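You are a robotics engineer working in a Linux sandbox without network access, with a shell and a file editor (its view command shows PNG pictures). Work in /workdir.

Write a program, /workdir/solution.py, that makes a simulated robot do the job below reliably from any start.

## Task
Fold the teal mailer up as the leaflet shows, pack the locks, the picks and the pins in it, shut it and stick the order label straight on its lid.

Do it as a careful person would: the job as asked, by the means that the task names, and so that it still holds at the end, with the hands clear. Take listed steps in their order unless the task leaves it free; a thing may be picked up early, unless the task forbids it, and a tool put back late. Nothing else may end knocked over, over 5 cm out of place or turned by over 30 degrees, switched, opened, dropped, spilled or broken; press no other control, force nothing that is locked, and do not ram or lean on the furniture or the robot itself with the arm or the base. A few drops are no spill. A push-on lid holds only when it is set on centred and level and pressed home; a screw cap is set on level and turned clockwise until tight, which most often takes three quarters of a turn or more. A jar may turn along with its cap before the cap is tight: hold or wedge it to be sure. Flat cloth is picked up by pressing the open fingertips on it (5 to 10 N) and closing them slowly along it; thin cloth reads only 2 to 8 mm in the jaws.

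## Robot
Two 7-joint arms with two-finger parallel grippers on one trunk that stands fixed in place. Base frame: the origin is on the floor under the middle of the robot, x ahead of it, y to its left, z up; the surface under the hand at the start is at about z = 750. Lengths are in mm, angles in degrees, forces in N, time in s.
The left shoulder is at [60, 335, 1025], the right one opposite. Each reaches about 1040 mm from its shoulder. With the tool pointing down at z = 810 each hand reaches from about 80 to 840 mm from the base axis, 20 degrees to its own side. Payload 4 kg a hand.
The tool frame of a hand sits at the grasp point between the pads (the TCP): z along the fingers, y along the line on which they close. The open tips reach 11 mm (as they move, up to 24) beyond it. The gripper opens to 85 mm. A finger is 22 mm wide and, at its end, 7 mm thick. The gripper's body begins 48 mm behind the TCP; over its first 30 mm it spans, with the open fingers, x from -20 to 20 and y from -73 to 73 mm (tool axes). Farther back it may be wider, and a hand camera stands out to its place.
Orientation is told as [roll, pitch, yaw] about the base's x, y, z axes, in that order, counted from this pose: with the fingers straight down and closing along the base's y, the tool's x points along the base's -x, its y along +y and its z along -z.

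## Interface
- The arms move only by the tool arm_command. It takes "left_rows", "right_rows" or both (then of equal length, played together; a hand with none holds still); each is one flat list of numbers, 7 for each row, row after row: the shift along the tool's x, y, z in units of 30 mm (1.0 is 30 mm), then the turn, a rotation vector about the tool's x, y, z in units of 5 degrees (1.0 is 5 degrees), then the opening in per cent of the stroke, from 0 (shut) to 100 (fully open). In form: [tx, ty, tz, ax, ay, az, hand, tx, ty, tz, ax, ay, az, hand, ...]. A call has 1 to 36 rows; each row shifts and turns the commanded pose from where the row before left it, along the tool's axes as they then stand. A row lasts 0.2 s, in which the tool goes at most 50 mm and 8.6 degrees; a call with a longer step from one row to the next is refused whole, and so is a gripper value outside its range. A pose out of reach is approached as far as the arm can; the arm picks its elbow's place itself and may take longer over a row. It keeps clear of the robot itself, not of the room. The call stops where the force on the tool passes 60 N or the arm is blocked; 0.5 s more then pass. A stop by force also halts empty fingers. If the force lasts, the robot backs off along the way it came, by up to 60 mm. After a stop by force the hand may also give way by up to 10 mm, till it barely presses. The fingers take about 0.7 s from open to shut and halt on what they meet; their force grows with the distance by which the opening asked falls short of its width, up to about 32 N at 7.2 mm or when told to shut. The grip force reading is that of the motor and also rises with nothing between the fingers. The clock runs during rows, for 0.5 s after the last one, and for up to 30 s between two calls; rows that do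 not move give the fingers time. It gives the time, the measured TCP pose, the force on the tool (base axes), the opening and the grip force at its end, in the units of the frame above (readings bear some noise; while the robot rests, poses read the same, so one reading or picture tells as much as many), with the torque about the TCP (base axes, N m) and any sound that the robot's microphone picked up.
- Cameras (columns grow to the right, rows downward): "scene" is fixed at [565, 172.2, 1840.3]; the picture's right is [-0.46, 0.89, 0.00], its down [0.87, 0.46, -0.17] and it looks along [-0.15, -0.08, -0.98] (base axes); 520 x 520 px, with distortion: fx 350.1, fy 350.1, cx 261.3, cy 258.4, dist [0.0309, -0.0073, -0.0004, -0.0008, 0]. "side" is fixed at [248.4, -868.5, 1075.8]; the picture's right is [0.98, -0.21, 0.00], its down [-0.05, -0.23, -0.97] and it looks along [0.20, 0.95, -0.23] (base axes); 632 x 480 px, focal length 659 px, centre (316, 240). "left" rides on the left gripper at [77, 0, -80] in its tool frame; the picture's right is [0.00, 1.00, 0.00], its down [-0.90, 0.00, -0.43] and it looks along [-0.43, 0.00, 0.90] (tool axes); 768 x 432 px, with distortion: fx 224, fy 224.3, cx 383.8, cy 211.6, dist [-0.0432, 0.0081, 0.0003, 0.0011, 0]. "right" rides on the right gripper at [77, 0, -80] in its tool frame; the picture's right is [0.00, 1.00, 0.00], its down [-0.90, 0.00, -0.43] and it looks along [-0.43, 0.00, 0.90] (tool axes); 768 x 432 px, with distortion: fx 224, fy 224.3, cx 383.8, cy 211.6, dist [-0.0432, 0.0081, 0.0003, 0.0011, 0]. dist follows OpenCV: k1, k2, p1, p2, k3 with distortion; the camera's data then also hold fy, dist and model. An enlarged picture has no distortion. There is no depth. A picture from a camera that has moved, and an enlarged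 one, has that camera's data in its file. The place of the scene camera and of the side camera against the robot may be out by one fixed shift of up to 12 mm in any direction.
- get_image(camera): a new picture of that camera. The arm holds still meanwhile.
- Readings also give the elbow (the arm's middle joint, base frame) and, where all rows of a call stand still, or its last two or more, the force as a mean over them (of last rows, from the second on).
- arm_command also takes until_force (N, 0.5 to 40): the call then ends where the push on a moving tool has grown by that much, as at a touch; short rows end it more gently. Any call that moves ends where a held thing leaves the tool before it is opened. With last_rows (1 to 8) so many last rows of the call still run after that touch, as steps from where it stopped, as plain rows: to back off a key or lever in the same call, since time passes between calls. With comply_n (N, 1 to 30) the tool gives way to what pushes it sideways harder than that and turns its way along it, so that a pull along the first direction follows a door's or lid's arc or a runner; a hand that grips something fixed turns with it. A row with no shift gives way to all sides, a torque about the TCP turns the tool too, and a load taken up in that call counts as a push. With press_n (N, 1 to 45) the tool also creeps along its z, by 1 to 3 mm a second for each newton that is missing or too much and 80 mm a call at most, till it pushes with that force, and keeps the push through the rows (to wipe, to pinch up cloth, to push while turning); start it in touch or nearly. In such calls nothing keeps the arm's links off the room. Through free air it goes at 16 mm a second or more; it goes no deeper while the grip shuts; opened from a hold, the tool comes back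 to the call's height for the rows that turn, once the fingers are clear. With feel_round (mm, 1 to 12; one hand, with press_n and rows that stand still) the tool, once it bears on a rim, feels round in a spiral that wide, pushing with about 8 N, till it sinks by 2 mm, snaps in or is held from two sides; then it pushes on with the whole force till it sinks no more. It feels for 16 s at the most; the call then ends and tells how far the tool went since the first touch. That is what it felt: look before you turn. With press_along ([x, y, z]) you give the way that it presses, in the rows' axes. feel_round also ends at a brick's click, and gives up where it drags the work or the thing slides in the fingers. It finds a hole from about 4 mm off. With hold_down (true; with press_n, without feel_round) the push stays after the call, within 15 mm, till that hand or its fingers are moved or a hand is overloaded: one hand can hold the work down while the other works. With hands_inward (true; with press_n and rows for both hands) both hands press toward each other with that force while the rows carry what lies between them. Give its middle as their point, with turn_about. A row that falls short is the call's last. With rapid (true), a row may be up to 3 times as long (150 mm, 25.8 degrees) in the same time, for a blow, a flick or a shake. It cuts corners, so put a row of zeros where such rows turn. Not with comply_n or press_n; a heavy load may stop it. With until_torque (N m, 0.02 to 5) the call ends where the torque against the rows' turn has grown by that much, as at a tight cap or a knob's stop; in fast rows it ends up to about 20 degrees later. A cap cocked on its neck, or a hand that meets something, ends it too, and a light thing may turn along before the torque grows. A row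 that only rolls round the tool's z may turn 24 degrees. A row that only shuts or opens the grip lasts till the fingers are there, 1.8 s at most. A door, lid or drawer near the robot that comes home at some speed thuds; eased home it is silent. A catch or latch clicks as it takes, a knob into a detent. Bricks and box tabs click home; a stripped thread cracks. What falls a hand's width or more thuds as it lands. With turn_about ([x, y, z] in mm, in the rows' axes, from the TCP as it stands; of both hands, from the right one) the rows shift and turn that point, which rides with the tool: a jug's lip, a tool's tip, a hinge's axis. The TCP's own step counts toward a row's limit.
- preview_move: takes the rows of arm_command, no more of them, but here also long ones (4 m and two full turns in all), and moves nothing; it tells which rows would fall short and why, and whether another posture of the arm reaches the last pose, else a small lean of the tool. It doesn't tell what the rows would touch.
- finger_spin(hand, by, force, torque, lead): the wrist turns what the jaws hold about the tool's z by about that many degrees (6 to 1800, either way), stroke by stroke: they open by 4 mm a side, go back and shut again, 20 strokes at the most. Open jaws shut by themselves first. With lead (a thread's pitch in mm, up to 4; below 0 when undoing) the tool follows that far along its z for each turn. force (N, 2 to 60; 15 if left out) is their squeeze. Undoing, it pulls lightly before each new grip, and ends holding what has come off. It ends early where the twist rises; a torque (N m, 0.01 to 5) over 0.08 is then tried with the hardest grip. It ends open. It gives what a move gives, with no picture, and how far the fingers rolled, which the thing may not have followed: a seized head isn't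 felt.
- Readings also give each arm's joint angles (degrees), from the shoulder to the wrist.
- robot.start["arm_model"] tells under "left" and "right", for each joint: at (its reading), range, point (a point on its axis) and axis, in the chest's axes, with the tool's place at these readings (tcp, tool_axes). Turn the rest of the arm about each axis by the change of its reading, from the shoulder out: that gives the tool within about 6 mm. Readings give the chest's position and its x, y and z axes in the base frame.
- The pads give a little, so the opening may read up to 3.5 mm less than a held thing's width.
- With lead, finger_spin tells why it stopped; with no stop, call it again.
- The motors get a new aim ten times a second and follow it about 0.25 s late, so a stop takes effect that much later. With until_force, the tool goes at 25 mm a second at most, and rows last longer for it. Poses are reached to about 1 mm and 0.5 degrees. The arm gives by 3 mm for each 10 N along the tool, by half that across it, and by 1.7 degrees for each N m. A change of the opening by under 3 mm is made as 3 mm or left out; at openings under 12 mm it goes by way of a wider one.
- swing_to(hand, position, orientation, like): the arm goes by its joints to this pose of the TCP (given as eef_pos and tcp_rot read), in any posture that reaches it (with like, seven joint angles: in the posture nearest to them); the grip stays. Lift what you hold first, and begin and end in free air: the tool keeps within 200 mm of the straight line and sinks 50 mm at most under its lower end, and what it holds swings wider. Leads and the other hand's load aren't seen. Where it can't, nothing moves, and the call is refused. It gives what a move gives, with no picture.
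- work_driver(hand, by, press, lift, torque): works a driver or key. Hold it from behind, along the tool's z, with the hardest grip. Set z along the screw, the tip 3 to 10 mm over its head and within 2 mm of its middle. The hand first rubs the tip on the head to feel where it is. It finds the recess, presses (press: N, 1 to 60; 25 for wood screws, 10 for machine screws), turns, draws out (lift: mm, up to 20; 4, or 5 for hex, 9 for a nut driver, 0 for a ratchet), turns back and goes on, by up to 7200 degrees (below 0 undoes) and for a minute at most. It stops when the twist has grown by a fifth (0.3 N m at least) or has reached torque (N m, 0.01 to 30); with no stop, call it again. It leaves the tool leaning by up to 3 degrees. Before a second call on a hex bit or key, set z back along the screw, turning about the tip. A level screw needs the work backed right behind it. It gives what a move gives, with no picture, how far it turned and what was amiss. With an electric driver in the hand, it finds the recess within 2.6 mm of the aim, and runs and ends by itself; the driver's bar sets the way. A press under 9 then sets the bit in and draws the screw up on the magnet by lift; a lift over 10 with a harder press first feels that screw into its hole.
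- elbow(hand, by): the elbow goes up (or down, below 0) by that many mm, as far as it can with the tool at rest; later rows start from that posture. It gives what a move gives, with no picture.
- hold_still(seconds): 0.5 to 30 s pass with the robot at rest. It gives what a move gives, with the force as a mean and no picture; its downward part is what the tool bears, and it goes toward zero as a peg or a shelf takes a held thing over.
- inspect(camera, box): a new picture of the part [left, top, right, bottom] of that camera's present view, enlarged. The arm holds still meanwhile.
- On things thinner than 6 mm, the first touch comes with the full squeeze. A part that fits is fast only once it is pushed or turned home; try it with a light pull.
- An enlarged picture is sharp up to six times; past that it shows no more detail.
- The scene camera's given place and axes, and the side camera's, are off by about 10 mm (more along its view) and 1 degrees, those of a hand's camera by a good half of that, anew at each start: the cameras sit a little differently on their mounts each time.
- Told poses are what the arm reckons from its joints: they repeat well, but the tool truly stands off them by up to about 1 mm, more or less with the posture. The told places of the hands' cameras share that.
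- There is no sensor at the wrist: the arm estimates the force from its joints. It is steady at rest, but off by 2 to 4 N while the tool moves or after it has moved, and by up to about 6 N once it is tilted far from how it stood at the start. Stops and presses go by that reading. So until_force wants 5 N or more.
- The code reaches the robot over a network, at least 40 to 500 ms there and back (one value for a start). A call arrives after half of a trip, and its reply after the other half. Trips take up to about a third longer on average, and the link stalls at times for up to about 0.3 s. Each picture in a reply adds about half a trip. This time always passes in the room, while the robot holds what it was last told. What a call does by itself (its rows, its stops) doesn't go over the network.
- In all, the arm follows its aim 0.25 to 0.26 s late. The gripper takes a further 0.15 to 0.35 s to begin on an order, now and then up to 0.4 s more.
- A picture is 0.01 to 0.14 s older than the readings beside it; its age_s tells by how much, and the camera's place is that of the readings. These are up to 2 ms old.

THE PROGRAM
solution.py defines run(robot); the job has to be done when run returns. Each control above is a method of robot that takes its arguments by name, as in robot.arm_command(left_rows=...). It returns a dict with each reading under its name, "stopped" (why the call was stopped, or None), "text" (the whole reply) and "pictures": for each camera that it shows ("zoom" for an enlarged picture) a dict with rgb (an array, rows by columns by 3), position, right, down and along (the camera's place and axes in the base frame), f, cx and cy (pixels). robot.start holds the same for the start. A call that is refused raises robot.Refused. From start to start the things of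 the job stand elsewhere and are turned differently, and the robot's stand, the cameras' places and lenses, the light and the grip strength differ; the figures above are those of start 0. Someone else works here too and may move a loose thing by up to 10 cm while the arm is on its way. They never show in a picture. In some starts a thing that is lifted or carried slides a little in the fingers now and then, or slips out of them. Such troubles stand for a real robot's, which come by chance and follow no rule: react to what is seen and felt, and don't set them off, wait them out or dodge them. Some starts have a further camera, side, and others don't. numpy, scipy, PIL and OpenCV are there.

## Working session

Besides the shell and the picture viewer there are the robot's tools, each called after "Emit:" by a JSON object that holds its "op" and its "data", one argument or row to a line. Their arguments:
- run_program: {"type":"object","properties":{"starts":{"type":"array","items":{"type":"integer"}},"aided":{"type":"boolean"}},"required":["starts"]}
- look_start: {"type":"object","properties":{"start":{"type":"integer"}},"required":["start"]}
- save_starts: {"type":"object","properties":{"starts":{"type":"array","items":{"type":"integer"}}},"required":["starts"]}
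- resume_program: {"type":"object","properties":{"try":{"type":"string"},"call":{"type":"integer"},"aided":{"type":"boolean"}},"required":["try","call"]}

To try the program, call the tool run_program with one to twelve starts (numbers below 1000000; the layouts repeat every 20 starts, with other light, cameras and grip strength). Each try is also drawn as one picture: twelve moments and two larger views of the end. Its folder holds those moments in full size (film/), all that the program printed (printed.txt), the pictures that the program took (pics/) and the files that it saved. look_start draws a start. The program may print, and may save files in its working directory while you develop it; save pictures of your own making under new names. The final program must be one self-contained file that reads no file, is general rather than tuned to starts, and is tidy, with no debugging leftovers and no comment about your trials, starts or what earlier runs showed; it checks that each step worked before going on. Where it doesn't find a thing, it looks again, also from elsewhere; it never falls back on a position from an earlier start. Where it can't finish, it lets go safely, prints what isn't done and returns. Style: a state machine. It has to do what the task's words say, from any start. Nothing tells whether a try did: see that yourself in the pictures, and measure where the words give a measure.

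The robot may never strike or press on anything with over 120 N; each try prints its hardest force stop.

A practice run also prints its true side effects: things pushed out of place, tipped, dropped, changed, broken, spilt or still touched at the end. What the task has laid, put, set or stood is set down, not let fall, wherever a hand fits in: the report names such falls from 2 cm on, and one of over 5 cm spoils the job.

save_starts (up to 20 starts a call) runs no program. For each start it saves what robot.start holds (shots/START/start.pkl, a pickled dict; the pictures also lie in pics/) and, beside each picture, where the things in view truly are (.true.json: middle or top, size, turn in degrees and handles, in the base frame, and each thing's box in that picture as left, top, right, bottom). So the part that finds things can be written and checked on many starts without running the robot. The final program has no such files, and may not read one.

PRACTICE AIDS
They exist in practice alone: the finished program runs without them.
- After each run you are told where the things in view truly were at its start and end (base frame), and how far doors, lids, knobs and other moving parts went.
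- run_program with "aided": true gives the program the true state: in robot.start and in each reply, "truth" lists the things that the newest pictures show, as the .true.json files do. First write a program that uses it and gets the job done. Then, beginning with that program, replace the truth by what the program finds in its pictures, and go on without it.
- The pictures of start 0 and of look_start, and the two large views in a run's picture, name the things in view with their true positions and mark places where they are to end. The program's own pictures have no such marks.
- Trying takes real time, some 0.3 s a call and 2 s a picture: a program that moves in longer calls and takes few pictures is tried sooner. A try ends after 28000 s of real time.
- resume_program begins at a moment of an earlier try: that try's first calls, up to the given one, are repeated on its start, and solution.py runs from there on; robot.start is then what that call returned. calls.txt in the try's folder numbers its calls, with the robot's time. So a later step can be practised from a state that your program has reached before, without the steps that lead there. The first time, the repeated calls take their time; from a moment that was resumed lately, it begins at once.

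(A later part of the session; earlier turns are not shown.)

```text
truly, parts that move: teal mailer right outer wall turns from 90 (shut) to 0 (open) degrees: -0 at the start, -0 to 90.3 on the way, 89.5 at the end; teal mailer right front ear turns from 90 (shut) to 0 (open) degrees: -0 at the start, -53 to 144 on the way, 89.4 at the end; teal mailer right wall top turns from 90 (shut) to 0 (open) degrees: -0 at the start, -0.3 to 95.7 on the way, 92 at the end; teal mailer front wall turns from 90 (shut) to 0 (open) degrees: -0 at the start, -0 to 153.3 on the way, 89.3 at the end; teal mailer right back ear turns from 90 (shut) to 0 (open) degrees: 0 at the start, 0 to 152.9 on the way, 89.4 at the end; teal mailer back wall turns from 90 (shut) to 0 (open) degrees: -0 at the start, -0 to 134.2 on the way, 91.2 at the end; teal mailer right inner wall turns from 90 (shut) to 0 (open) degrees: 0 at the start, 0 to 110.2 on the way, 87.3 at the end; teal mailer right lid wing turns from 90 (shut) to 0 (open) degrees: 0 at the start, -0.8 to 172 on the way, 103.3 at the end
The mailer is folded, packed, shut and labelled.

start 111: the program ran to its end; ended at 956 s after 408 calls; force stops 0; side effects: none; picture: runs/080_start111/film.png
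truly, at the start (base frame, mm): teal mailer middle [550.0, -30.0, 751.0], turned -69.0 degrees; locks middle [592.0, 316.0, 767.0], turned -131.0 degrees; teal mailer inside top [554.0, -29.0, 753.0], turned -69.0 degrees; picks middle [492.0, 413.0, 767.0], turned -129.0 degrees; pins middle [542.0, 365.0, 767.0], turned -138.0 degrees; order label middle [508.0, -357.0, 825.0], turned -91.0 degrees; teal mailer front wall middle [477.0, -59.0, 751.0], turned to 0.0 degrees (shut 90.0, open 0.0); teal mailer left front ear middle [439.0, 41.0, 751.0], turned to -0.0 degrees (shut 90.0, open 0.0); goods board middle [542.0, 365.0, 754.0], turned -134.0 degrees; teal mailer right front ear middle [517.0, -159.0, 751.0], turned to -0.0 degrees (shut 90.0, open 0.0); teal mailer left outer wall middle [508.0, 78.0, 751.0], turned to -0.0 degrees (shut 90.0, open 0.0); teal mailer left wall top middle [497.0, 106.0, 751.0], turned to -0.0 degrees (shut 90.0, open 0.0); teal mailer left inner wall middle [486.0, 134.0, 751.0], turned to -0.0 degrees (shut 90.0, open 0.0); teal mailer right outer wall middle [592.0, -138.0, 751.0], turned to -0.0 degrees (shut 90.0, open 0.0); teal mailer back wall middle [624.0, -2.0, 751.0], turned to -0.0 degrees (shut 90.0, open 0.0); teal mailer left back ear middle [584.0, 98.0, 751.0], turned to 0.0 degrees (shut 90.0, open 0.0)
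truly, at the end (base frame, mm): teal mailer middle [452.0, 16.0, 751.0], turned -92.0 degrees; locks middle [449.0, 65.0, 761.0], turned 179.0 degrees; teal mailer inside top [456.0, 16.0, 753.0], turned -92.0 degrees; picks middle [440.0, -24.0, 761.0], turned -1.0 degrees; pins middle [446.0, 21.0, 761.0], turned -1.0 degrees; order label middle [453.0, -3.0, 806.0], turned -90.0 degrees; teal mailer right wall top middle [449.0, -70.0, 806.0], turned to 91.8 degrees (shut 90.0, open 0.0); teal mailer left wall top middle [454.0, 101.0, 806.0], turned to 94.6 degrees (shut 90.0, open 0.0); teal mailer left front ear middle [425.0, 102.0, 778.0], turned to 89.4 degrees (shut 90.0, open 0.0); teal mailer right front ear middle [420.0, -69.0, 778.0], turned to 89.4 degrees (shut 90.0, open 0.0); teal mailer right outer wall middle [449.0, -73.0, 779.0], turned to 89.5 degrees (shut 90.0, open 0.0); teal mailer left outer wall middle [454.0, 104.0, 779.0], turned to 89.5 degrees (shut 90.0, open 0.0); teal mailer right inner wall middle [449.0, -66.0, 780.0], turned to 87.4 degrees (shut 90.0, open 0.0); teal mailer left lid wing middle [455.0, 92.0, 784.0], turned to 90.4 degrees (shut 90.0, open 0.0); teal mailer left inner wall middle [454.0, 97.0, 779.0], turned to 84.7 degrees (shut 90.0, open 0.0); teal mailer right lid wing middle [450.0, -57.0, 785.0], turned to 103.3 degrees (shut 90.0, open 0.0)
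truly, parts that move: teal mailer front wall turns from 90 (shut) to 0 (open) degrees: 0 at the start, -3.5 to 155.6 on the way, 89.3 at the end; teal mailer left front ear turns from 90 (shut) to 0 (open) degrees: -0 at the start, -61.1 to 145.7 on the way, 89.4 at the end; teal mailer right front ear turns from 90 (shut) to 0 (open) degrees: -0 at the start, -61.1 to 95.6 on the way, 89.4 at the end; teal mailer left outer wall turns from 90 (shut) to 0 (open) degrees: -0 at the start, -0 to 90.1 on the way, 89.5 at the end; teal mailer left wall top turns from 90 (shut) to 0 (open) degrees: -0 at the start, -0 to 98.5 on the way, 94.6 at the end; teal mailer left inner wall turns from 90 (shut) to 0 (open) degrees: -0 at the start, -0 to 107.9 on the way, 84.7 at the end; teal mailer right outer wall turns from 90 (shut) to 0 (open) degrees: -0 at the start, -0 to 90.6 on the way, 89.5 at the end; teal mailer back wall turns from 90 (shut) to 0 (open) degrees: -0 at the start, -0 to 138.6 on the way, 91.2 at the end
Setback in 'find the label': the label is not in sight
Setback in 'roll the right side': the right wall did not lock
Setback in 'roll the right side': the right wall did not lock
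The mailer is folded, packed, shut and labelled.

start 112: the program ran to its end; ended at 765 s after 325 calls; force stops 0; side effects: none; picture: runs/080_start112/film.png
truly, at the start (base frame, mm): teal mailer middle [515.0, 42.0, 751.0], turned -109.0 degrees; locks middle [601.0, 411.0, 767.0], turned -55.0 degrees; teal mailer inside top [519.0, 40.0, 753.0], turned -109.0 degrees; picks middle [482.0, 336.0, 767.0], turned -53.0 degrees; pins middle [541.0, 374.0, 767.0], turned -62.0 degrees; order label middle [541.0, -304.0, 825.0], turned -90.0 degrees; teal mailer right wall top middle [466.0, -97.0, 751.0], turned to -0.0 degrees (shut 90.0, open 0.0); teal mailer right outer wall middle [477.0, -68.0, 751.0], turned to -0.0 degrees (shut 90.0, open 0.0); teal mailer right inner wall middle [456.0, -125.0, 751.0], turned to -0.0 degrees (shut 90.0, open 0.0); teal mailer right front ear middle [406.0, -34.0, 751.0], turned to -0.0 degrees (shut 90.0, open 0.0); teal mailer right back ear middle [553.0, -86.0, 751.0], turned to 0.0 degrees (shut 90.0, open 0.0); teal mailer front wall middle [441.0, 68.0, 751.0], turned to 0.0 degrees (shut 90.0, open 0.0); goods board middle [541.0, 374.0, 754.0], turned -58.0 degrees; teal mailer back wall middle [590.0, 15.0, 751.0], turned to -0.0 degrees (shut 90.0, open 0.0); teal mailer right lid wing middle [631.0, -102.0, 751.0], turned to 0.0 degrees (shut 90.0, open 0.0); teal mailer lid middle [663.0, -11.0, 751.0], turned to -0.0 degrees (shut 90.0, open 0.0)
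truly, at the end (base frame, mm): teal mailer middle [478.0, 68.0, 751.0], turned -92.0 degrees; locks middle [475.0, 119.0, 761.0], turned 179.0 degrees; teal mailer inside top [482.0, 68.0, 753.0], turned -92.0 degrees; picks middle [469.0, 30.0, 761.0], turned 179.0 degrees; pins middle [474.0, 74.0, 761.0], turned 179.0 degrees; order label middle [481.0, 49.0, 806.0], turned -90.0 degrees; teal mailer right wall top middle [475.0, -17.0, 806.0], turned to 92.4 degrees (shut 90.0, open 0.0); teal mailer left wall top middle [481.0, 154.0, 806.0], turned to 94.6 degrees (shut 90.0, open 0.0); teal mailer right front ear middle [446.0, -16.0, 778.0], turned to 89.4 degrees (shut 90.0, open 0.0); teal mailer left front ear middle [452.0, 154.0, 778.0], turned to 89.4 degrees (shut 90.0, open 0.0); teal mailer right outer wall middle [475.0, -20.0, 779.0], turned to 89.5 degrees (shut 90.0, open 0.0); teal mailer left outer wall middle [481.0, 157.0, 779.0], turned to 89.5 degrees (shut 90.0, open 0.0); teal mailer right inner wall middle [476.0, -13.0, 780.0], turned to 86.9 degrees (shut 90.0, open 0.0); teal mailer right lid wing middle [477.0, -4.0, 785.0], turned to 103.3 degrees (shut 90.0, open 0.0); teal mailer left lid wing middle [482.0, 145.0, 784.0], turned to 91.3 degrees (shut 90.0, open 0.0); teal mailer left inner wall middle [481.0, 150.0, 779.0], turned to 84.6 degrees (shut 90.0, open 0.0)
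truly, parts that move: teal mailer right wall top turns from 90 (shut) to 0 (open) degrees: -0 at the start, -3.3 to 97.9 on the way, 92.4 at the end; teal mailer right outer wall turns from 90 (shut) to 0 (open) degrees: -0 at the start, -0 to 90.4 on the way, 89.5 at the end; teal mailer right inner wall turns from 90 (shut) to 0 (open) degrees: -0 at the start, -0 to 107.8 on the way, 86.9 at the end; teal mailer right front ear turns from 90 (shut) to 0 (open) degrees: -0 at the start, -59.4 to 145.6 on the way, 89.4 at the end; teal mailer right back ear turns from 90 (shut) to 0 (open) degrees: 0 at the start, -1.3 to 160.9 on the way, 89.4 at the end; teal mailer front wall turns from 90 (shut) to 0 (open) degrees: 0 at the start, -0.1 to 155.1 on the way, 89.3 at the end; teal mailer back wall turns from 90 (shut) to 0 (open) degrees: -0 at the start, -0 to 137 on the way, 91.2 at the end; teal mailer right lid wing turns from 90 (shut) to 0 (open) degrees: 0 at the start, -0.1 to 172 on the way, 103.3 at the end
The mailer is folded, packed, shut and labelled.

start 114: the program ran to its end; ended at 768 s after 331 calls; force stops 0; side effects: none; picture: runs/080_start114/film.png
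truly, at the start (base frame, mm): teal mailer middle [404.0, 34.0, 751.0], turned -76.0 degrees; locks middle [521.0, 345.0, 767.0], turned -95.0 degrees; teal mailer inside top [408.0, 35.0, 753.0], turned -76.0 degrees; picks middle [382.0, 365.0, 767.0], turned -93.0 degrees; pins middle [451.0, 355.0, 767.0], turned -102.0 degrees; order label middle [439.0, -307.0, 825.0], turned -91.0 degrees; teal mailer front wall middle [328.0, 14.0, 751.0], turned to 0.0 degrees (shut 90.0, open 0.0); teal mailer right front ear middle [356.0, -89.0, 751.0], turned to -0.0 degrees (shut 90.0, open 0.0); teal mailer right outer wall middle [433.0, -79.0, 751.0], turned to -0.0 degrees (shut 90.0, open 0.0); goods board middle [451.0, 355.0, 754.0], turned -98.0 degrees; teal mailer right wall top middle [441.0, -109.0, 751.0], turned to -0.0 degrees (shut 90.0, open 0.0); teal mailer back wall middle [481.0, 53.0, 751.0], turned to -0.0 degrees (shut 90.0, open 0.0); teal mailer right back ear middle [506.0, -51.0, 751.0], turned to 0.0 degrees (shut 90.0, open 0.0); teal mailer right inner wall middle [448.0, -138.0, 751.0], turned to -0.0 degrees (shut 90.0, open 0.0); teal mailer left front ear middle [302.0, 118.0, 751.0], turned to -0.0 degrees (shut 90.0, open 0.0); teal mailer left outer wall middle [375.0, 146.0, 751.0], turned to -0.0 degrees (shut 90.0, open 0.0)
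truly, at the end (base frame, mm): teal mailer middle [417.0, 66.0, 751.0], turned -90.0 degrees; locks middle [413.0, 116.0, 761.0], turned -180.0 degrees; teal mailer inside top [421.0, 66.0, 753.0], turned -90.0 degrees; picks middle [409.0, 26.0, 761.0], turned -180.0 degrees; pins middle [414.0, 72.0, 761.0], turned -179.0 degrees; order label middle [420.0, 47.0, 806.0], turned -89.0 degrees; teal mailer right wall top middle [416.0, -19.0, 806.0], turned to 92.9 degrees (shut 90.0, open 0.0); teal mailer left wall top middle [417.0, 152.0, 806.0], turned to 94.5 degrees (shut 90.0, open 0.0); teal mailer right front ear middle [387.0, -19.0, 778.0], turned to 89.4 degrees (shut 90.0, open 0.0); teal mailer left front ear middle [387.0, 151.0, 778.0], turned to 89.4 degrees (shut 90.0, open 0.0); teal mailer right outer wall middle [416.0, -22.0, 779.0], turned to 89.5 degrees (shut 90.0, open 0.0); teal mailer left outer wall middle [417.0, 155.0, 779.0], turned to 89.5 degrees (shut 90.0, open 0.0); teal mailer left lid wing middle [417.0, 143.0, 784.0], turned to 90.6 degrees (shut 90.0, open 0.0); teal mailer right inner wall middle [416.0, -15.0, 779.0], turned to 86.3 degrees (shut 90.0, open 0.0); teal mailer left inner wall middle [417.0, 148.0, 779.0], turned to 84.7 degrees (shut 90.0, open 0.0); teal mailer right lid wing middle [417.0, -6.0, 785.0], turned to 103.3 degrees (shut 90.0, open 0.0)
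truly, parts that move: teal mailer front wall turns from 90 (shut) to 0 (open) degrees: 0 at the start, 0 to 153.6 on the way, 89.3 at the end; teal mailer right front ear turns from 90 (shut) to 0 (open) degrees: -0 at the start, -54.3 to 146.9 on the way, 89.4 at the end; teal mailer right outer wall turns from 90 (shut) to 0 (open) degrees: -0 at the start, -0 to 90.1 on the way, 89.5 at the end; teal mailer right wall top turns from 90 (shut) to 0 (open) degrees: -0 at the start, -0 to 98.2 on the way, 92.9 at the end; teal mailer back wall turns from 90 (shut) to 0 (open) degrees: -0 at the start, -0 to 138.4 on the way, 91.2 at the end; teal mailer right back ear turns from 90 (shut) to 0 (open) degrees: 0 at the start, -1.2 to 158.7 on the way, 89.4 at the end; teal mailer right inner wall turns from 90 (shut) to 0 (open) degrees: -0 at the start, -2.5 to 107.6 on the way, 86.3 at the end; teal mailer left front ear turns from 90 (shut) to 0 (open) degrees: -0 at the start, -54.3 to 144.6 on the way, 89.4 at the end
The mailer is folded, packed, shut and labelled.

start 116: the program ran to its end; ended at 901 s after 377 calls; force stops 0; side effects: none; picture: runs/080_start116/film.png
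truly, at the start (base frame, mm): teal mailer middle [431.0, -147.0, 751.0], turned -55.0 degrees; locks middle [390.0, 174.0, 767.0], turned 108.0 degrees; teal mailer inside top [435.0, -145.0, 753.0], turned -55.0 degrees; picks middle [525.0, 212.0, 767.0], turned 110.0 degrees; pins middle [457.0, 193.0, 767.0], turned 101.0 degrees; order label middle [442.0, -449.0, 825.0], turned -90.0 degrees; goods board middle [457.0, 193.0, 754.0], turned 105.0 degrees; label cassette middle [670.0, 220.0, 774.0], turned -90.0 degrees; teal mailer left lid wing middle [503.0, 23.0, 751.0], turned to 0.0 degrees (shut 90.0, open 0.0); pencil middle [690.0, 147.0, 753.0], turned -90.0 degrees; teal mailer right front ear middle [430.0, -280.0, 751.0], turned to -0.0 degrees (shut 90.0, open 0.0); pencil middle [690.0, 123.0, 753.0], turned -90.0 degrees; label feeder middle [492.0, -449.0, 787.0], turned -90.0 degrees; teal mailer right wall top middle [517.0, -267.0, 751.0], turned to -0.0 degrees (shut 90.0, open 0.0); teal mailer right outer wall middle [499.0, -242.0, 751.0], turned to -0.0 degrees (shut 90.0, open 0.0); pencil middle [690.0, 99.0, 753.0], turned -90.0 degrees
truly, at the end (base frame, mm): teal mailer middle [415.0, -77.0, 751.0], turned -88.0 degrees; locks middle [417.0, -26.0, 761.0], turned -2.0 degrees; teal mailer inside top [419.0, -76.0, 753.0], turned -88.0 degrees; picks middle [415.0, -118.0, 761.0], turned 2.0 degrees; pins middle [419.0, -73.0, 761.0], turned 2.0 degrees; order label middle [417.0, -97.0, 806.0], turned -87.0 degrees; teal mailer right wall top middle [417.0, -162.0, 806.0], turned to 92.2 degrees (shut 90.0, open 0.0); teal mailer left wall top middle [412.0, 9.0, 806.0], turned to 94.1 degrees (shut 90.0, open 0.0);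 teal mailer right front ear middle [388.0, -162.0, 778.0], turned to 89.4 degrees (shut 90.0, open 0.0); teal mailer left front ear middle [383.0, 8.0, 778.0], turned to 89.4 degrees (shut 90.0, open 0.0); teal mailer right outer wall middle [417.0, -165.0, 779.0], turned to 89.5 degrees (shut 90.0, open 0.0); teal mailer left outer wall middle [412.0, 12.0, 779.0], turned to 89.5 degrees (shut 90.0, open 0.0); teal mailer left lid wing middle [414.0, -1.0, 784.0], turned to 93.1 degrees (shut 90.0, open 0.0); teal mailer right inner wall middle [417.0, -158.0, 780.0], turned to 87.0 degrees (shut 90.0, open 0.0); teal mailer left inner wall middle [413.0, 5.0, 779.0], turned to 85.1 degrees (shut 90.0, open 0.0); teal mailer right lid wing middle [418.0, -149.0, 785.0], turned to 103.3 degrees (shut 90.0, open 0.0)
truly, parts that move: teal mailer left lid wing turns from 90 (shut) to 0 (open) degrees: 0 at the start, -0.3 to 172 on the way, 93.1 at the end; teal mailer right front ear turns from 90 (shut) to 0 (open) degrees: -0 at the start, -56.1 to 146 on the way, 89.4 at the end; teal mailer right wall top turns from 90 (shut) to 0 (open) degrees: -0 at the start, -0 to 94.9 on the way, 92.2 at the end; teal mailer right outer wall turns from 90 (shut) to 0 (open) degrees: -0 at the start, -0 to 89.8 on the way, 89.5 at the end; teal mailer right inner wall turns from 90 (shut) to 0 (open) degrees: -0 at the start, -0.6 to 106 on the way, 87 at the end; teal mailer front wall turns from 90 (shut) to 0 (open) degrees: 0 at the start, 0 to 154.1 on the way, 89.3 at the end; teal mailer right back ear turns from 90 (shut) to 0 (open) degrees: 0 at the start, -1.3 to 154.2 on the way, 89.4 at the end; teal mailer left back ear turns from 90 (shut) to 0 (open) degrees: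 0 at the start, -2.3 to 157.1 on the way, 89.5 at the end
Setback in 'fold the left back ear': the left back ear flap stands at 69 degrees
Setback in 'press the label down': the lid flap stands at 105 degrees
Setback in 'press the label down': the lid flap stands at 106 degrees
The mailer is folded, packed, shut and labelled.

start 119: the program ran to its end; ended at 827 s after 343 calls; force stops 0; side effects: none; picture: runs/080_start119/film.png
truly, at the start (base frame, mm): teal mailer middle [444.0, 104.0, 751.0], turned -87.0 degrees; locks middle [397.0, 364.0, 767.0], turned 178.0 degrees; teal mailer inside top [448.0, 104.0, 753.0], turned -87.0 degrees; picks middle [410.0, 503.0, 767.0], turned 180.0 degrees; pins middle [403.0, 434.0, 767.0], turned 171.0 degrees; order label middle [414.0, -251.0, 825.0], turned -90.0 degrees; teal mailer right front ear middle [373.0, -8.0, 751.0], turned to -0.0 degrees (shut 90.0, open 0.0); teal mailer right outer wall middle [451.0, -12.0, 751.0], turned to -0.0 degrees (shut 90.0, open 0.0); teal mailer right wall top middle [453.0, -43.0, 751.0], turned to -0.0 degrees (shut 90.0, open 0.0); teal mailer right inner wall middle [455.0, -73.0, 751.0], turned to -0.0 degrees (shut 90.0, open 0.0); teal mailer front wall middle [366.0, 99.0, 751.0], turned to 0.0 degrees (shut 90.0, open 0.0); teal mailer right back ear middle [528.0, 1.0, 751.0], turned to 0.0 degrees (shut 90.0, open 0.0); teal mailer back wall middle [523.0, 108.0, 751.0], turned to -0.0 degrees (shut 90.0, open 0.0); goods board middle [403.0, 434.0, 754.0], turned 175.0 degrees; teal mailer left front ear middle [361.0, 206.0, 751.0], turned to -0.0 degrees (shut 90.0, open 0.0); label feeder middle [464.0, -251.0, 787.0],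 turned -90.0 degrees
truly, at the end (base frame, mm): teal mailer middle [415.0, 123.0, 751.0], turned -95.0 degrees; locks middle [422.0, 173.0, 761.0], turned -5.0 degrees; teal mailer inside top [419.0, 123.0, 753.0], turned -95.0 degrees; picks middle [412.0, 83.0, 761.0], turned -6.0 degrees; pins middle [419.0, 128.0, 761.0], turned -6.0 degrees; order label middle [414.0, 104.0, 806.0], turned -94.0 degrees; teal mailer right wall top middle [407.0, 38.0, 806.0], turned to 92.1 degrees (shut 90.0, open 0.0); teal mailer left wall top middle [422.0, 208.0, 806.0], turned to 94.4 degrees (shut 90.0, open 0.0); teal mailer left front ear middle [393.0, 211.0, 778.0], turned to 89.4 degrees (shut 90.0, open 0.0); teal mailer right outer wall middle [407.0, 35.0, 779.0], turned to 89.5 degrees (shut 90.0, open 0.0); teal mailer right front ear middle [378.0, 41.0, 778.0], turned to 89.4 degrees (shut 90.0, open 0.0); teal mailer left outer wall middle [422.0, 212.0, 779.0], turned to 89.5 degrees (shut 90.0, open 0.0); teal mailer right inner wall middle [408.0, 42.0, 780.0], turned to 87.2 degrees (shut 90.0, open 0.0); teal mailer left lid wing middle [422.0, 199.0, 784.0], turned to 93.3 degrees (shut 90.0, open 0.0); teal mailer right lid wing middle [409.0, 51.0, 785.0], turned to 103.3 degrees (shut 90.0, open 0.0); teal mailer left inner wall middle [422.0, 205.0, 779.0], turned to 84.8 degrees (shut 90.0, open 0.0)
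truly, parts that move: teal mailer right front ear turns from 90 (shut) to 0 (open) degrees: -0 at the start, -58.8 to 144.9 on the way, 89.4 at the end; teal mailer right outer wall turns from 90 (shut) to 0 (open) degrees: -0 at the start, -0 to 90 on the way, 89.5 at the end; teal mailer right wall top turns from 90 (shut) to 0 (open) degrees: -0 at the start, -0 to 95.8 on the way, 92.1 at the end; teal mailer right inner wall turns from 90 (shut) to 0 (open) degrees: -0 at the start, -0 to 109.4 on the way, 87.2 at the end; teal mailer front wall turns from 90 (shut) to 0 (open) degrees: 0 at the start, 0 to 155 on the way, 89.3 at the end; teal mailer right back ear turns from 90 (shut) to 0 (open) degrees: 0 at the start, 0 to 154.7 on the way, 89.4 at the end; teal mailer back wall turns from 90 (shut) to 0 (open) degrees: -0 at the start, -0 to 133 on the way, 91.2 at the end; teal mailer left front ear turns from 90 (shut) to 0 (open) degrees: -0 at the start, -58.8 to 144 on the way, 89.4 at the end
The mailer is folded, packed, shut and labelled.

start 109: the program ran to its end; ended at 839 s after 358 calls; force stops 1, the hardest at 60 N; side effects: none; picture: runs/080_start109/film.png
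truly, at the start (base frame, mm): teal mailer middle [397.0, 93.0, 751.0], turned -92.0 degrees; locks middle [367.0, 504.0, 767.0], turned 7.0 degrees; teal mailer inside top [401.0, 93.0, 753.0], turned -92.0 degrees; picks middle [376.0, 364.0, 767.0], turned 9.0 degrees; pins middle [372.0, 434.0, 767.0], turned 0.0 degrees; order label middle [371.0, -253.0, 825.0], turned -90.0 degrees; teal mailer right outer wall middle [394.0, -23.0, 751.0], turned to -0.0 degrees (shut 90.0, open 0.0); teal mailer right wall top middle [393.0, -53.0, 751.0], turned to -0.0 degrees (shut 90.0, open 0.0); teal mailer right front ear middle [317.0, -12.0, 751.0], turned to -0.0 degrees (shut 90.0, open 0.0); teal mailer right inner wall middle [392.0, -83.0, 751.0], turned to -0.0 degrees (shut 90.0, open 0.0); teal mailer right back ear middle [472.0, -16.0, 751.0], turned to 0.0 degrees (shut 90.0, open 0.0); teal mailer front wall middle [319.0, 96.0, 751.0], turned to 0.0 degrees (shut 90.0, open 0.0); teal mailer back wall middle [476.0, 91.0, 751.0], turned to -0.0 degrees (shut 90.0, open 0.0); teal mailer right lid wing middle [551.0, -8.0, 751.0], turned to 0.0 degrees (shut 90.0, open 0.0); teal mailer lid middle [554.0, 89.0, 751.0], turned to -0.0 degrees (shut 90.0, open 0.0); label feeder middle [421.0, -254.0, 787.0], turned -90.0 degrees
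truly, at the end (base frame, mm): teal mailer middle [416.0, 120.0, 751.0], turned -90.0 degrees; locks middle [409.0, 170.0, 761.0], turned -179.0 degrees; teal mailer inside top [420.0, 120.0, 753.0], turned -90.0 degrees; picks middle [408.0, 79.0, 761.0], turned -180.0 degrees; pins middle [411.0, 124.0, 761.0], turned -180.0 degrees; order label middle [417.0, 100.0, 806.0], turned -89.0 degrees; teal mailer right wall top middle [416.0, 34.0, 806.0], turned to 92.0 degrees (shut 90.0, open 0.0); teal mailer left wall top middle [416.0, 205.0, 806.0], turned to 94.6 degrees (shut 90.0, open 0.0); teal mailer right front ear middle [387.0, 34.0, 778.0], turned to 89.4 degrees (shut 90.0, open 0.0); teal mailer left front ear middle [387.0, 205.0, 778.0], turned to 89.4 degrees (shut 90.0, open 0.0); teal mailer right outer wall middle [416.0, 31.0, 779.0], turned to 89.5 degrees (shut 90.0, open 0.0); teal mailer left outer wall middle [416.0, 208.0, 779.0], turned to 89.5 degrees (shut 90.0, open 0.0); teal mailer right inner wall middle [416.0, 38.0, 780.0], turned to 87.3 degrees (shut 90.0, open 0.0); teal mailer left lid wing middle [417.0, 196.0, 784.0], turned to 92.2 degrees (shut 90.0, open 0.0); teal mailer right lid wing middle [417.0, 47.0, 785.0], turned to 103.3 degrees (shut 90.0, open 0.0); teal mailer left inner wall middle [416.0, 201.0, 779.0], turned to 84.6 degrees (shut 90.0, open 0.0)
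truly, parts that move: teal mailer right outer wall turns from 90 (shut) to 0 (open) degrees: -0 at the start, -0 to 90.4 on the way, 89.5 at the end; teal mailer right wall top turns from 90 (shut) to 0 (open) degrees: -0 at the start, -0 to 94.8 on the way, 92 at the end; teal mailer right front ear turns from 90 (shut) to 0 (open) degrees: -0 at the start, -59.2 to 145.9 on the way, 89.4 at the end; teal mailer right inner wall turns from 90 (shut) to 0 (open) degrees: -0 at the start, -1.8 to 108 on the way, 87.3 at the end; teal mailer right back ear turns from 90 (shut) to 0 (open) degrees: 0 at the start, -1.3 to 157.9 on the way, 89.4 at the end; teal mailer front wall turns from 90 (shut) to 0 (open) degrees: 0 at the start, 0 to 155.1 on the way, 89.3 at the end; teal mailer back wall turns from 90 (shut) to 0 (open) degrees: -0 at the start, -0 to 137.6 on the way, 91.2 at the end; teal mailer right lid wing turns from 90 (shut) to 0 (open) degrees: 0 at the start, 0 to 172 on the way, 103.3 at the end
Setback in 'roll the left side': stopped in row 16 (left hand): the force on the tool passed its limit at 60 N (the readings are from after the stop); the commanded pose is now the measured one
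The mailer is folded, packed, shut and labelled.

start 113: the program ran to its end; ended at 833 s after 346 calls; force stops 0; side effects: none; picture: runs/080_start113/film.png
truly, at the start (base frame, mm): teal mailer middle [528.0, 44.0, 751.0], turned -114.0 degrees; locks middle [555.0, 316.0, 767.0], turned 171.0 degrees; teal mailer inside top [532.0, 42.0, 753.0], turned -114.0 degrees; picks middle [585.0, 453.0, 767.0], turned 173.0 degrees; pins middle [570.0, 384.0, 767.0], turned 164.0 degrees; order label middle [540.0, -350.0, 825.0], turned -90.0 degrees; teal mailer right back ear middle [555.0, -86.0, 751.0], turned to 0.0 degrees (shut 90.0, open 0.0); teal mailer right outer wall middle [480.0, -62.0, 751.0], turned to -0.0 degrees (shut 90.0, open 0.0); teal mailer right wall top middle [468.0, -90.0, 751.0], turned to -0.0 degrees (shut 90.0, open 0.0); teal mailer right inner wall middle [455.0, -118.0, 751.0], turned to -0.0 degrees (shut 90.0, open 0.0); teal mailer right lid wing middle [631.0, -109.0, 751.0], turned to 0.0 degrees (shut 90.0, open 0.0); teal mailer back wall middle [600.0, 11.0, 751.0], turned to -0.0 degrees (shut 90.0, open 0.0); teal mailer right front ear middle [413.0, -22.0, 751.0], turned to -0.0 degrees (shut 90.0, open 0.0); teal mailer lid middle [671.0, -20.0, 751.0], turned to -0.0 degrees (shut 90.0, open 0.0); teal mailer front wall middle [456.0, 76.0, 751.0], turned to 0.0 degrees (shut 90.0, open 0.0); teal mailer tuck flap middle [738.0, -51.0, 751.0], turned to -0.0 degrees (shut 90.0, open 0.0)
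truly, at the end (base frame, mm): teal mailer middle [477.0, 23.0, 751.0], turned -90.0 degrees; locks middle [479.0, 73.0, 761.0], turned 0.0 degrees; teal mailer inside top [481.0, 23.0, 753.0], turned -90.0 degrees; picks middle [476.0, -16.0, 761.0], turned 0.0 degrees; pins middle [477.0, 29.0, 761.0], turned 0.0 degrees; order label middle [479.0, 2.0, 806.0], turned -89.0 degrees; teal mailer right wall top middle [477.0, -62.0, 806.0], turned to 92.4 degrees (shut 90.0, open 0.0); teal mailer left wall top middle [477.0, 108.0, 806.0], turned to 94.2 degrees (shut 90.0, open 0.0); teal mailer left front ear middle [448.0, 108.0, 778.0], turned to 89.4 degrees (shut 90.0, open 0.0); teal mailer right front ear middle [447.0, -62.0, 778.0], turned to 89.4 degrees (shut 90.0, open 0.0); teal mailer left outer wall middle [477.0, 112.0, 779.0], turned to 89.5 degrees (shut 90.0, open 0.0); teal mailer right outer wall middle [477.0, -65.0, 779.0], turned to 89.5 degrees (shut 90.0, open 0.0); teal mailer left lid wing middle [478.0, 100.0, 784.0], turned to 91.5 degrees (shut 90.0, open 0.0); teal mailer left inner wall middle [477.0, 105.0, 779.0], turned to 85.1 degrees (shut 90.0, open 0.0); teal mailer right inner wall middle [477.0, -58.0, 780.0], turned to 86.9 degrees (shut 90.0, open 0.0); teal mailer right lid wing middle [478.0, -49.0, 785.0], turned to 103.3 degrees (shut 90.0, open 0.0)
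truly, parts that move: teal mailer right back ear turns from 90 (shut) to 0 (open) degrees: 0 at the start, -0.8 to 153.3 on the way, 89.4 at the end; teal mailer right outer wall turns from 90 (shut) to 0 (open) degrees: -0 at the start, -0.1 to 89.8 on the way, 89.5 at the end; teal mailer right wall top turns from 90 (shut) to 0 (open) degrees: -0 at the start, -0 to 96.8 on the way, 92.4 at the end; teal mailer right inner wall turns from 90 (shut) to 0 (open) degrees: -0 at the start, -1.6 to 100.9 on the way, 86.9 at the end; teal mailer right lid wing turns from 90 (shut) to 0 (open) degrees: 0 at the start, -2.2 to 172 on the way, 103.3 at the end; teal mailer back wall turns from 90 (shut) to 0 (open) degrees: -0 at the start, -0 to 134.9 on the way, 91.2 at the end; teal mailer right front ear turns from 90 (shut) to 0 (open) degrees: -0 at the start, -56.8 to 145.1 on the way, 89.4 at the end; teal mailer lid turns from 90 (shut) to 0 (open) degrees: -0 at the start, -73.8 to 95.5 on the way, 91.5 at the end
Setback in 'fold the left back ear': the left back ear flap stands at 68 degrees
The mailer is folded, packed, shut and labelled.

start 115: the program ran to its end; ended at 204 s after 98 calls; force stops 0; side effects: none; picture: runs/080_start115/film.png
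truly, at the start (base frame, mm): teal mailer middle [507.0, 7.0, 751.0], turned -74.0 degrees; locks middle [505.0, 486.0, 767.0], turned 42.0 degrees; teal mailer inside top [511.0, 9.0, 753.0], turned -74.0 degrees; picks middle [593.0, 378.0, 767.0], turned 44.0 degrees; pins middle [549.0, 432.0, 767.0], turned 35.0 degrees; order label middle [544.0, -310.0, 825.0], turned -91.0 degrees; teal mailer right front ear middle [463.0, -117.0, 751.0], turned to -0.0 degrees (shut 90.0, open 0.0); teal mailer front wall middle [431.0, -15.0, 751.0], turned to 0.0 degrees (shut 90.0, open 0.0); teal mailer left inner wall middle [457.0, 177.0, 751.0], turned to -0.0 degrees (shut 90.0, open 0.0); teal mailer right outer wall middle [540.0, -104.0, 751.0], turned to -0.0 degrees (shut 90.0, open 0.0); teal mailer right wall top middle [549.0, -133.0, 751.0], turned to -0.0 degrees (shut 90.0, open 0.0); teal mailer left wall top middle [465.0, 148.0, 751.0], turned to -0.0 degrees (shut 90.0, open 0.0); teal mailer right inner wall middle [557.0, -162.0, 751.0], turned to -0.0 degrees (shut 90.0, open 0.0); goods board middle [549.0, 432.0, 754.0], turned 39.0 degrees; teal mailer left outer wall middle [474.0, 119.0, 751.0], turned to -0.0 degrees (shut 90.0, open 0.0); teal mailer right back ear middle [612.0, -74.0, 751.0], turned to 0.0 degrees (shut 90.0, open 0.0)
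truly, at the end (base frame, mm): teal mailer middle [483.0, 15.0, 751.0], turned -89.0 degrees; locks middle [505.0, 486.0, 767.0], turned 42.0 degrees; teal mailer inside top [487.0, 15.0, 753.0], turned -89.0 degrees; picks middle [593.0, 378.0, 767.0], turned 44.0 degrees; pins middle [549.0, 432.0, 767.0], turned 35.0 degrees; order label middle [544.0, -310.0, 825.0], turned -91.0 degrees; teal mailer left lid wing middle [638.0, 115.0, 752.0], turned to 0.0 degrees (shut 90.0, open 0.0); teal mailer front wall middle [431.0, 14.0, 779.0], turned to 88.7 degrees (shut 90.0, open 0.0); teal mailer right front ear middle [423.0, -92.0, 777.0], turned to -25.5 degrees (shut 90.0, open 0.0); teal mailer right outer wall middle [485.0, -101.0, 752.0], turned to 0.0 degrees (shut 90.0, open 0.0); teal mailer tuck flap middle [713.0, 20.0, 751.0], turned to 0.0 degrees (shut 90.0, open 0.0); teal mailer lid middle [639.0, 18.0, 752.0], turned to -0.0 degrees (shut 90.0, open 0.0); teal mailer left back ear middle [558.0, 124.0, 752.0], turned to 0.0 degrees (shut 90.0, open 0.0); teal mailer right wall top middle [486.0, -132.0, 752.0], turned to 0.1 degrees (shut 90.0, open 0.0); teal mailer back wall middle [562.0, 16.0, 752.0], turned to 0.0 degrees (shut 90.0, open 0.0); teal mailer right back ear middle [563.0, -91.0, 752.0], turned to 0.0 degrees (shut 90.0, open 0.0)
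truly, parts that move: teal mailer right front ear turns from 90 (shut) to 0 (open) degrees: -0 at the start, -52.3 to -0 on the way, -25.5 at the end; teal mailer front wall turns from 90 (shut) to 0 (open) degrees: 0 at the start, -0.1 to 153.1 on the way, 88.7 at the end; teal mailer left inner wall turns from 90 (shut) to 0 (open) degrees: -0 at the start, -0 to -0 on the way, -0 at the end; teal mailer right outer wall turns from 90 (shut) to 0 (open) degrees: -0 at the start, -0 to -0 on the way, 0 at the end; teal mailer right wall top turns from 90 (shut) to 0 (open) degrees: -0 at the start, -0 to 0.1 on the way, 0.1 at the end; teal mailer left wall top turns from 90 (shut) to 0 (open) degrees: -0 at the start, -0 to 0.1 on the way, 0 at the end; teal mailer right inner wall turns from 90 (shut) to 0 (open) degrees: -0 at the start, -0 to -0 on the way, -0 at the end; teal mailer left outer wall turns from 90 (shut) to 0 (open) degrees: -0 at the start, -0 to -0 on the way, 0 at the end
Setback in 'square the blank up': stopped in row 20 (left hand): the arm was blocked; the commanded pose is now the measured one
Setback in 'crease the lid': a pose is out of reach
While freeing the left hand: a pose is out of reach
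Setback in 'crease the lid': a pose is out of reach
Setback in 'crease the lid': a pose is out of reach
While freeing the left hand: a pose is out of reach
Setback in 'crease the lid': a pose is out of reach
Not done: crease the lid, fold the back wall, fold the right back ear, fold the right front ear, fold the left back ear, fold the left front ear, raise the left side, raise the right side, roll the right side, roll the left side, make room, pack the locks, pack the picks, pack the pins, crease the tuck, crease the wings, shut the lid, fetch the label, lay the label, press the label down

start 105: the program ran to its end; ended at 974 s after 369 calls; force stops 0; side effects: none; picture: runs/080_start105/film.png
truly, at the start (base frame, mm): teal mailer middle [511.0, 155.0, 751.0], turned -107.0 degrees; locks middle [485.0, 487.0, 767.0], turned 86.0 degrees; teal mailer inside top [514.0, 153.0, 753.0], turned -107.0 degrees; picks middle [624.0, 471.0, 767.0], turned 88.0 degrees; pins middle [554.0, 479.0, 767.0], turned 79.0 degrees; order label middle [490.0, -258.0, 825.0], turned -91.0 degrees; teal mailer right inner wall middle [460.0, -15.0, 751.0], turned to -0.0 degrees (shut 90.0, open 0.0); teal mailer right front ear middle [405.0, 74.0, 751.0], turned to -0.0 degrees (shut 90.0, open 0.0); teal mailer right wall top middle [468.0, 14.0, 751.0], turned to -0.0 degrees (shut 90.0, open 0.0); teal mailer right outer wall middle [477.0, 43.0, 751.0], turned to -0.0 degrees (shut 90.0, open 0.0); teal mailer right back ear middle [554.0, 29.0, 751.0], turned to 0.0 degrees (shut 90.0, open 0.0); teal mailer front wall middle [435.0, 177.0, 751.0], turned to 0.0 degrees (shut 90.0, open 0.0); goods board middle [554.0, 479.0, 754.0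], turned 83.0 degrees; teal mailer left front ear middle [467.0, 280.0, 751.0], turned to -0.0 degrees (shut 90.0, open 0.0); teal mailer back wall middle [586.0, 132.0, 751.0], turned to -0.0 degrees (shut 90.0, open 0.0); teal mailer right lid wing middle [633.0, 17.0, 751.0], turned to 0.0 degrees (shut 90.0, open 0.0)
truly, at the end (base frame, mm): teal mailer middle [435.0, 114.0, 751.0], turned -92.0 degrees; locks middle [437.0, 164.0, 761.0], turned -2.0 degrees; teal mailer inside top [439.0, 113.0, 753.0], turned -92.0 degrees; picks middle [433.0, 74.0, 761.0], turned -1.0 degrees; pins middle [436.0, 119.0, 761.0], turned -1.0 degrees; order label middle [437.0, 94.0, 806.0], turned -90.0 degrees; teal mailer right wall top middle [433.0, 28.0, 806.0], turned to 92.1 degrees (shut 90.0, open 0.0); teal mailer left wall top middle [438.0, 199.0, 806.0], turned to 94.4 degrees (shut 90.0, open 0.0); teal mailer right front ear middle [404.0, 29.0, 778.0], turned to 89.4 degrees (shut 90.0, open 0.0); teal mailer right outer wall middle [433.0, 25.0, 779.0], turned to 89.5 degrees (shut 90.0, open 0.0); teal mailer left front ear middle [409.0, 200.0, 778.0], turned to 89.4 degrees (shut 90.0, open 0.0); teal mailer left outer wall middle [438.0, 202.0, 779.0], turned to 89.5 degrees (shut 90.0, open 0.0); teal mailer right inner wall middle [433.0, 32.0, 780.0], turned to 87.2 degrees (shut 90.0, open 0.0); teal mailer right lid wing middle [434.0, 41.0, 785.0], turned to 103.3 degrees (shut 90.0, open 0.0); teal mailer left lid wing middle [439.0, 190.0, 784.0], turned to 92.2 degrees (shut 90.0, open 0.0); teal mailer left inner wall middle [438.0, 195.0, 779.0], turned to 84.8 degrees (shut 90.0, open 0.0)
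truly, parts that move: teal mailer right inner wall turns from 90 (shut) to 0 (open) degrees: -0 at the start, -0 to 109.5 on the way, 87.2 at the end; teal mailer right front ear turns from 90 (shut) to 0 (open) degrees: -0 at the start, -58.9 to 146.3 on the way, 89.4 at the end; teal mailer right wall top turns from 90 (shut) to 0 (open) degrees: -0 at the start, -0 to 95 on the way, 92.1 at the end; teal mailer right outer wall turns from 90 (shut) to 0 (open) degrees: -0 at the start, -0 to 90 on the way, 89.5 at the end; teal mailer right back ear turns from 90 (shut) to 0 (open) degrees: 0 at the start, -1.2 to 164.5 on the way, 89.4 at the end; teal mailer front wall turns from 90 (shut) to 0 (open) degrees: 0 at the start, -1.5 to 155 on the way, 89.3 at the end; teal mailer left front ear turns from 90 (shut) to 0 (open) degrees: -0 at the start, -58.9 to 147.1 on the way, 89.4 at the end; teal mailer back wall turns from 90 (shut) to 0 (open) degrees: -0 at the start, -0 to 138.4 on the way, 91.2 at the end
Setback in 'pack the locks': the fingers came down on top of the locks
Setback in 'pack the locks': the fingers came down on top of the locks
Setback in 'pack the locks': the fingers came down on top of the locks
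The mailer is folded, packed, shut and labelled.
```

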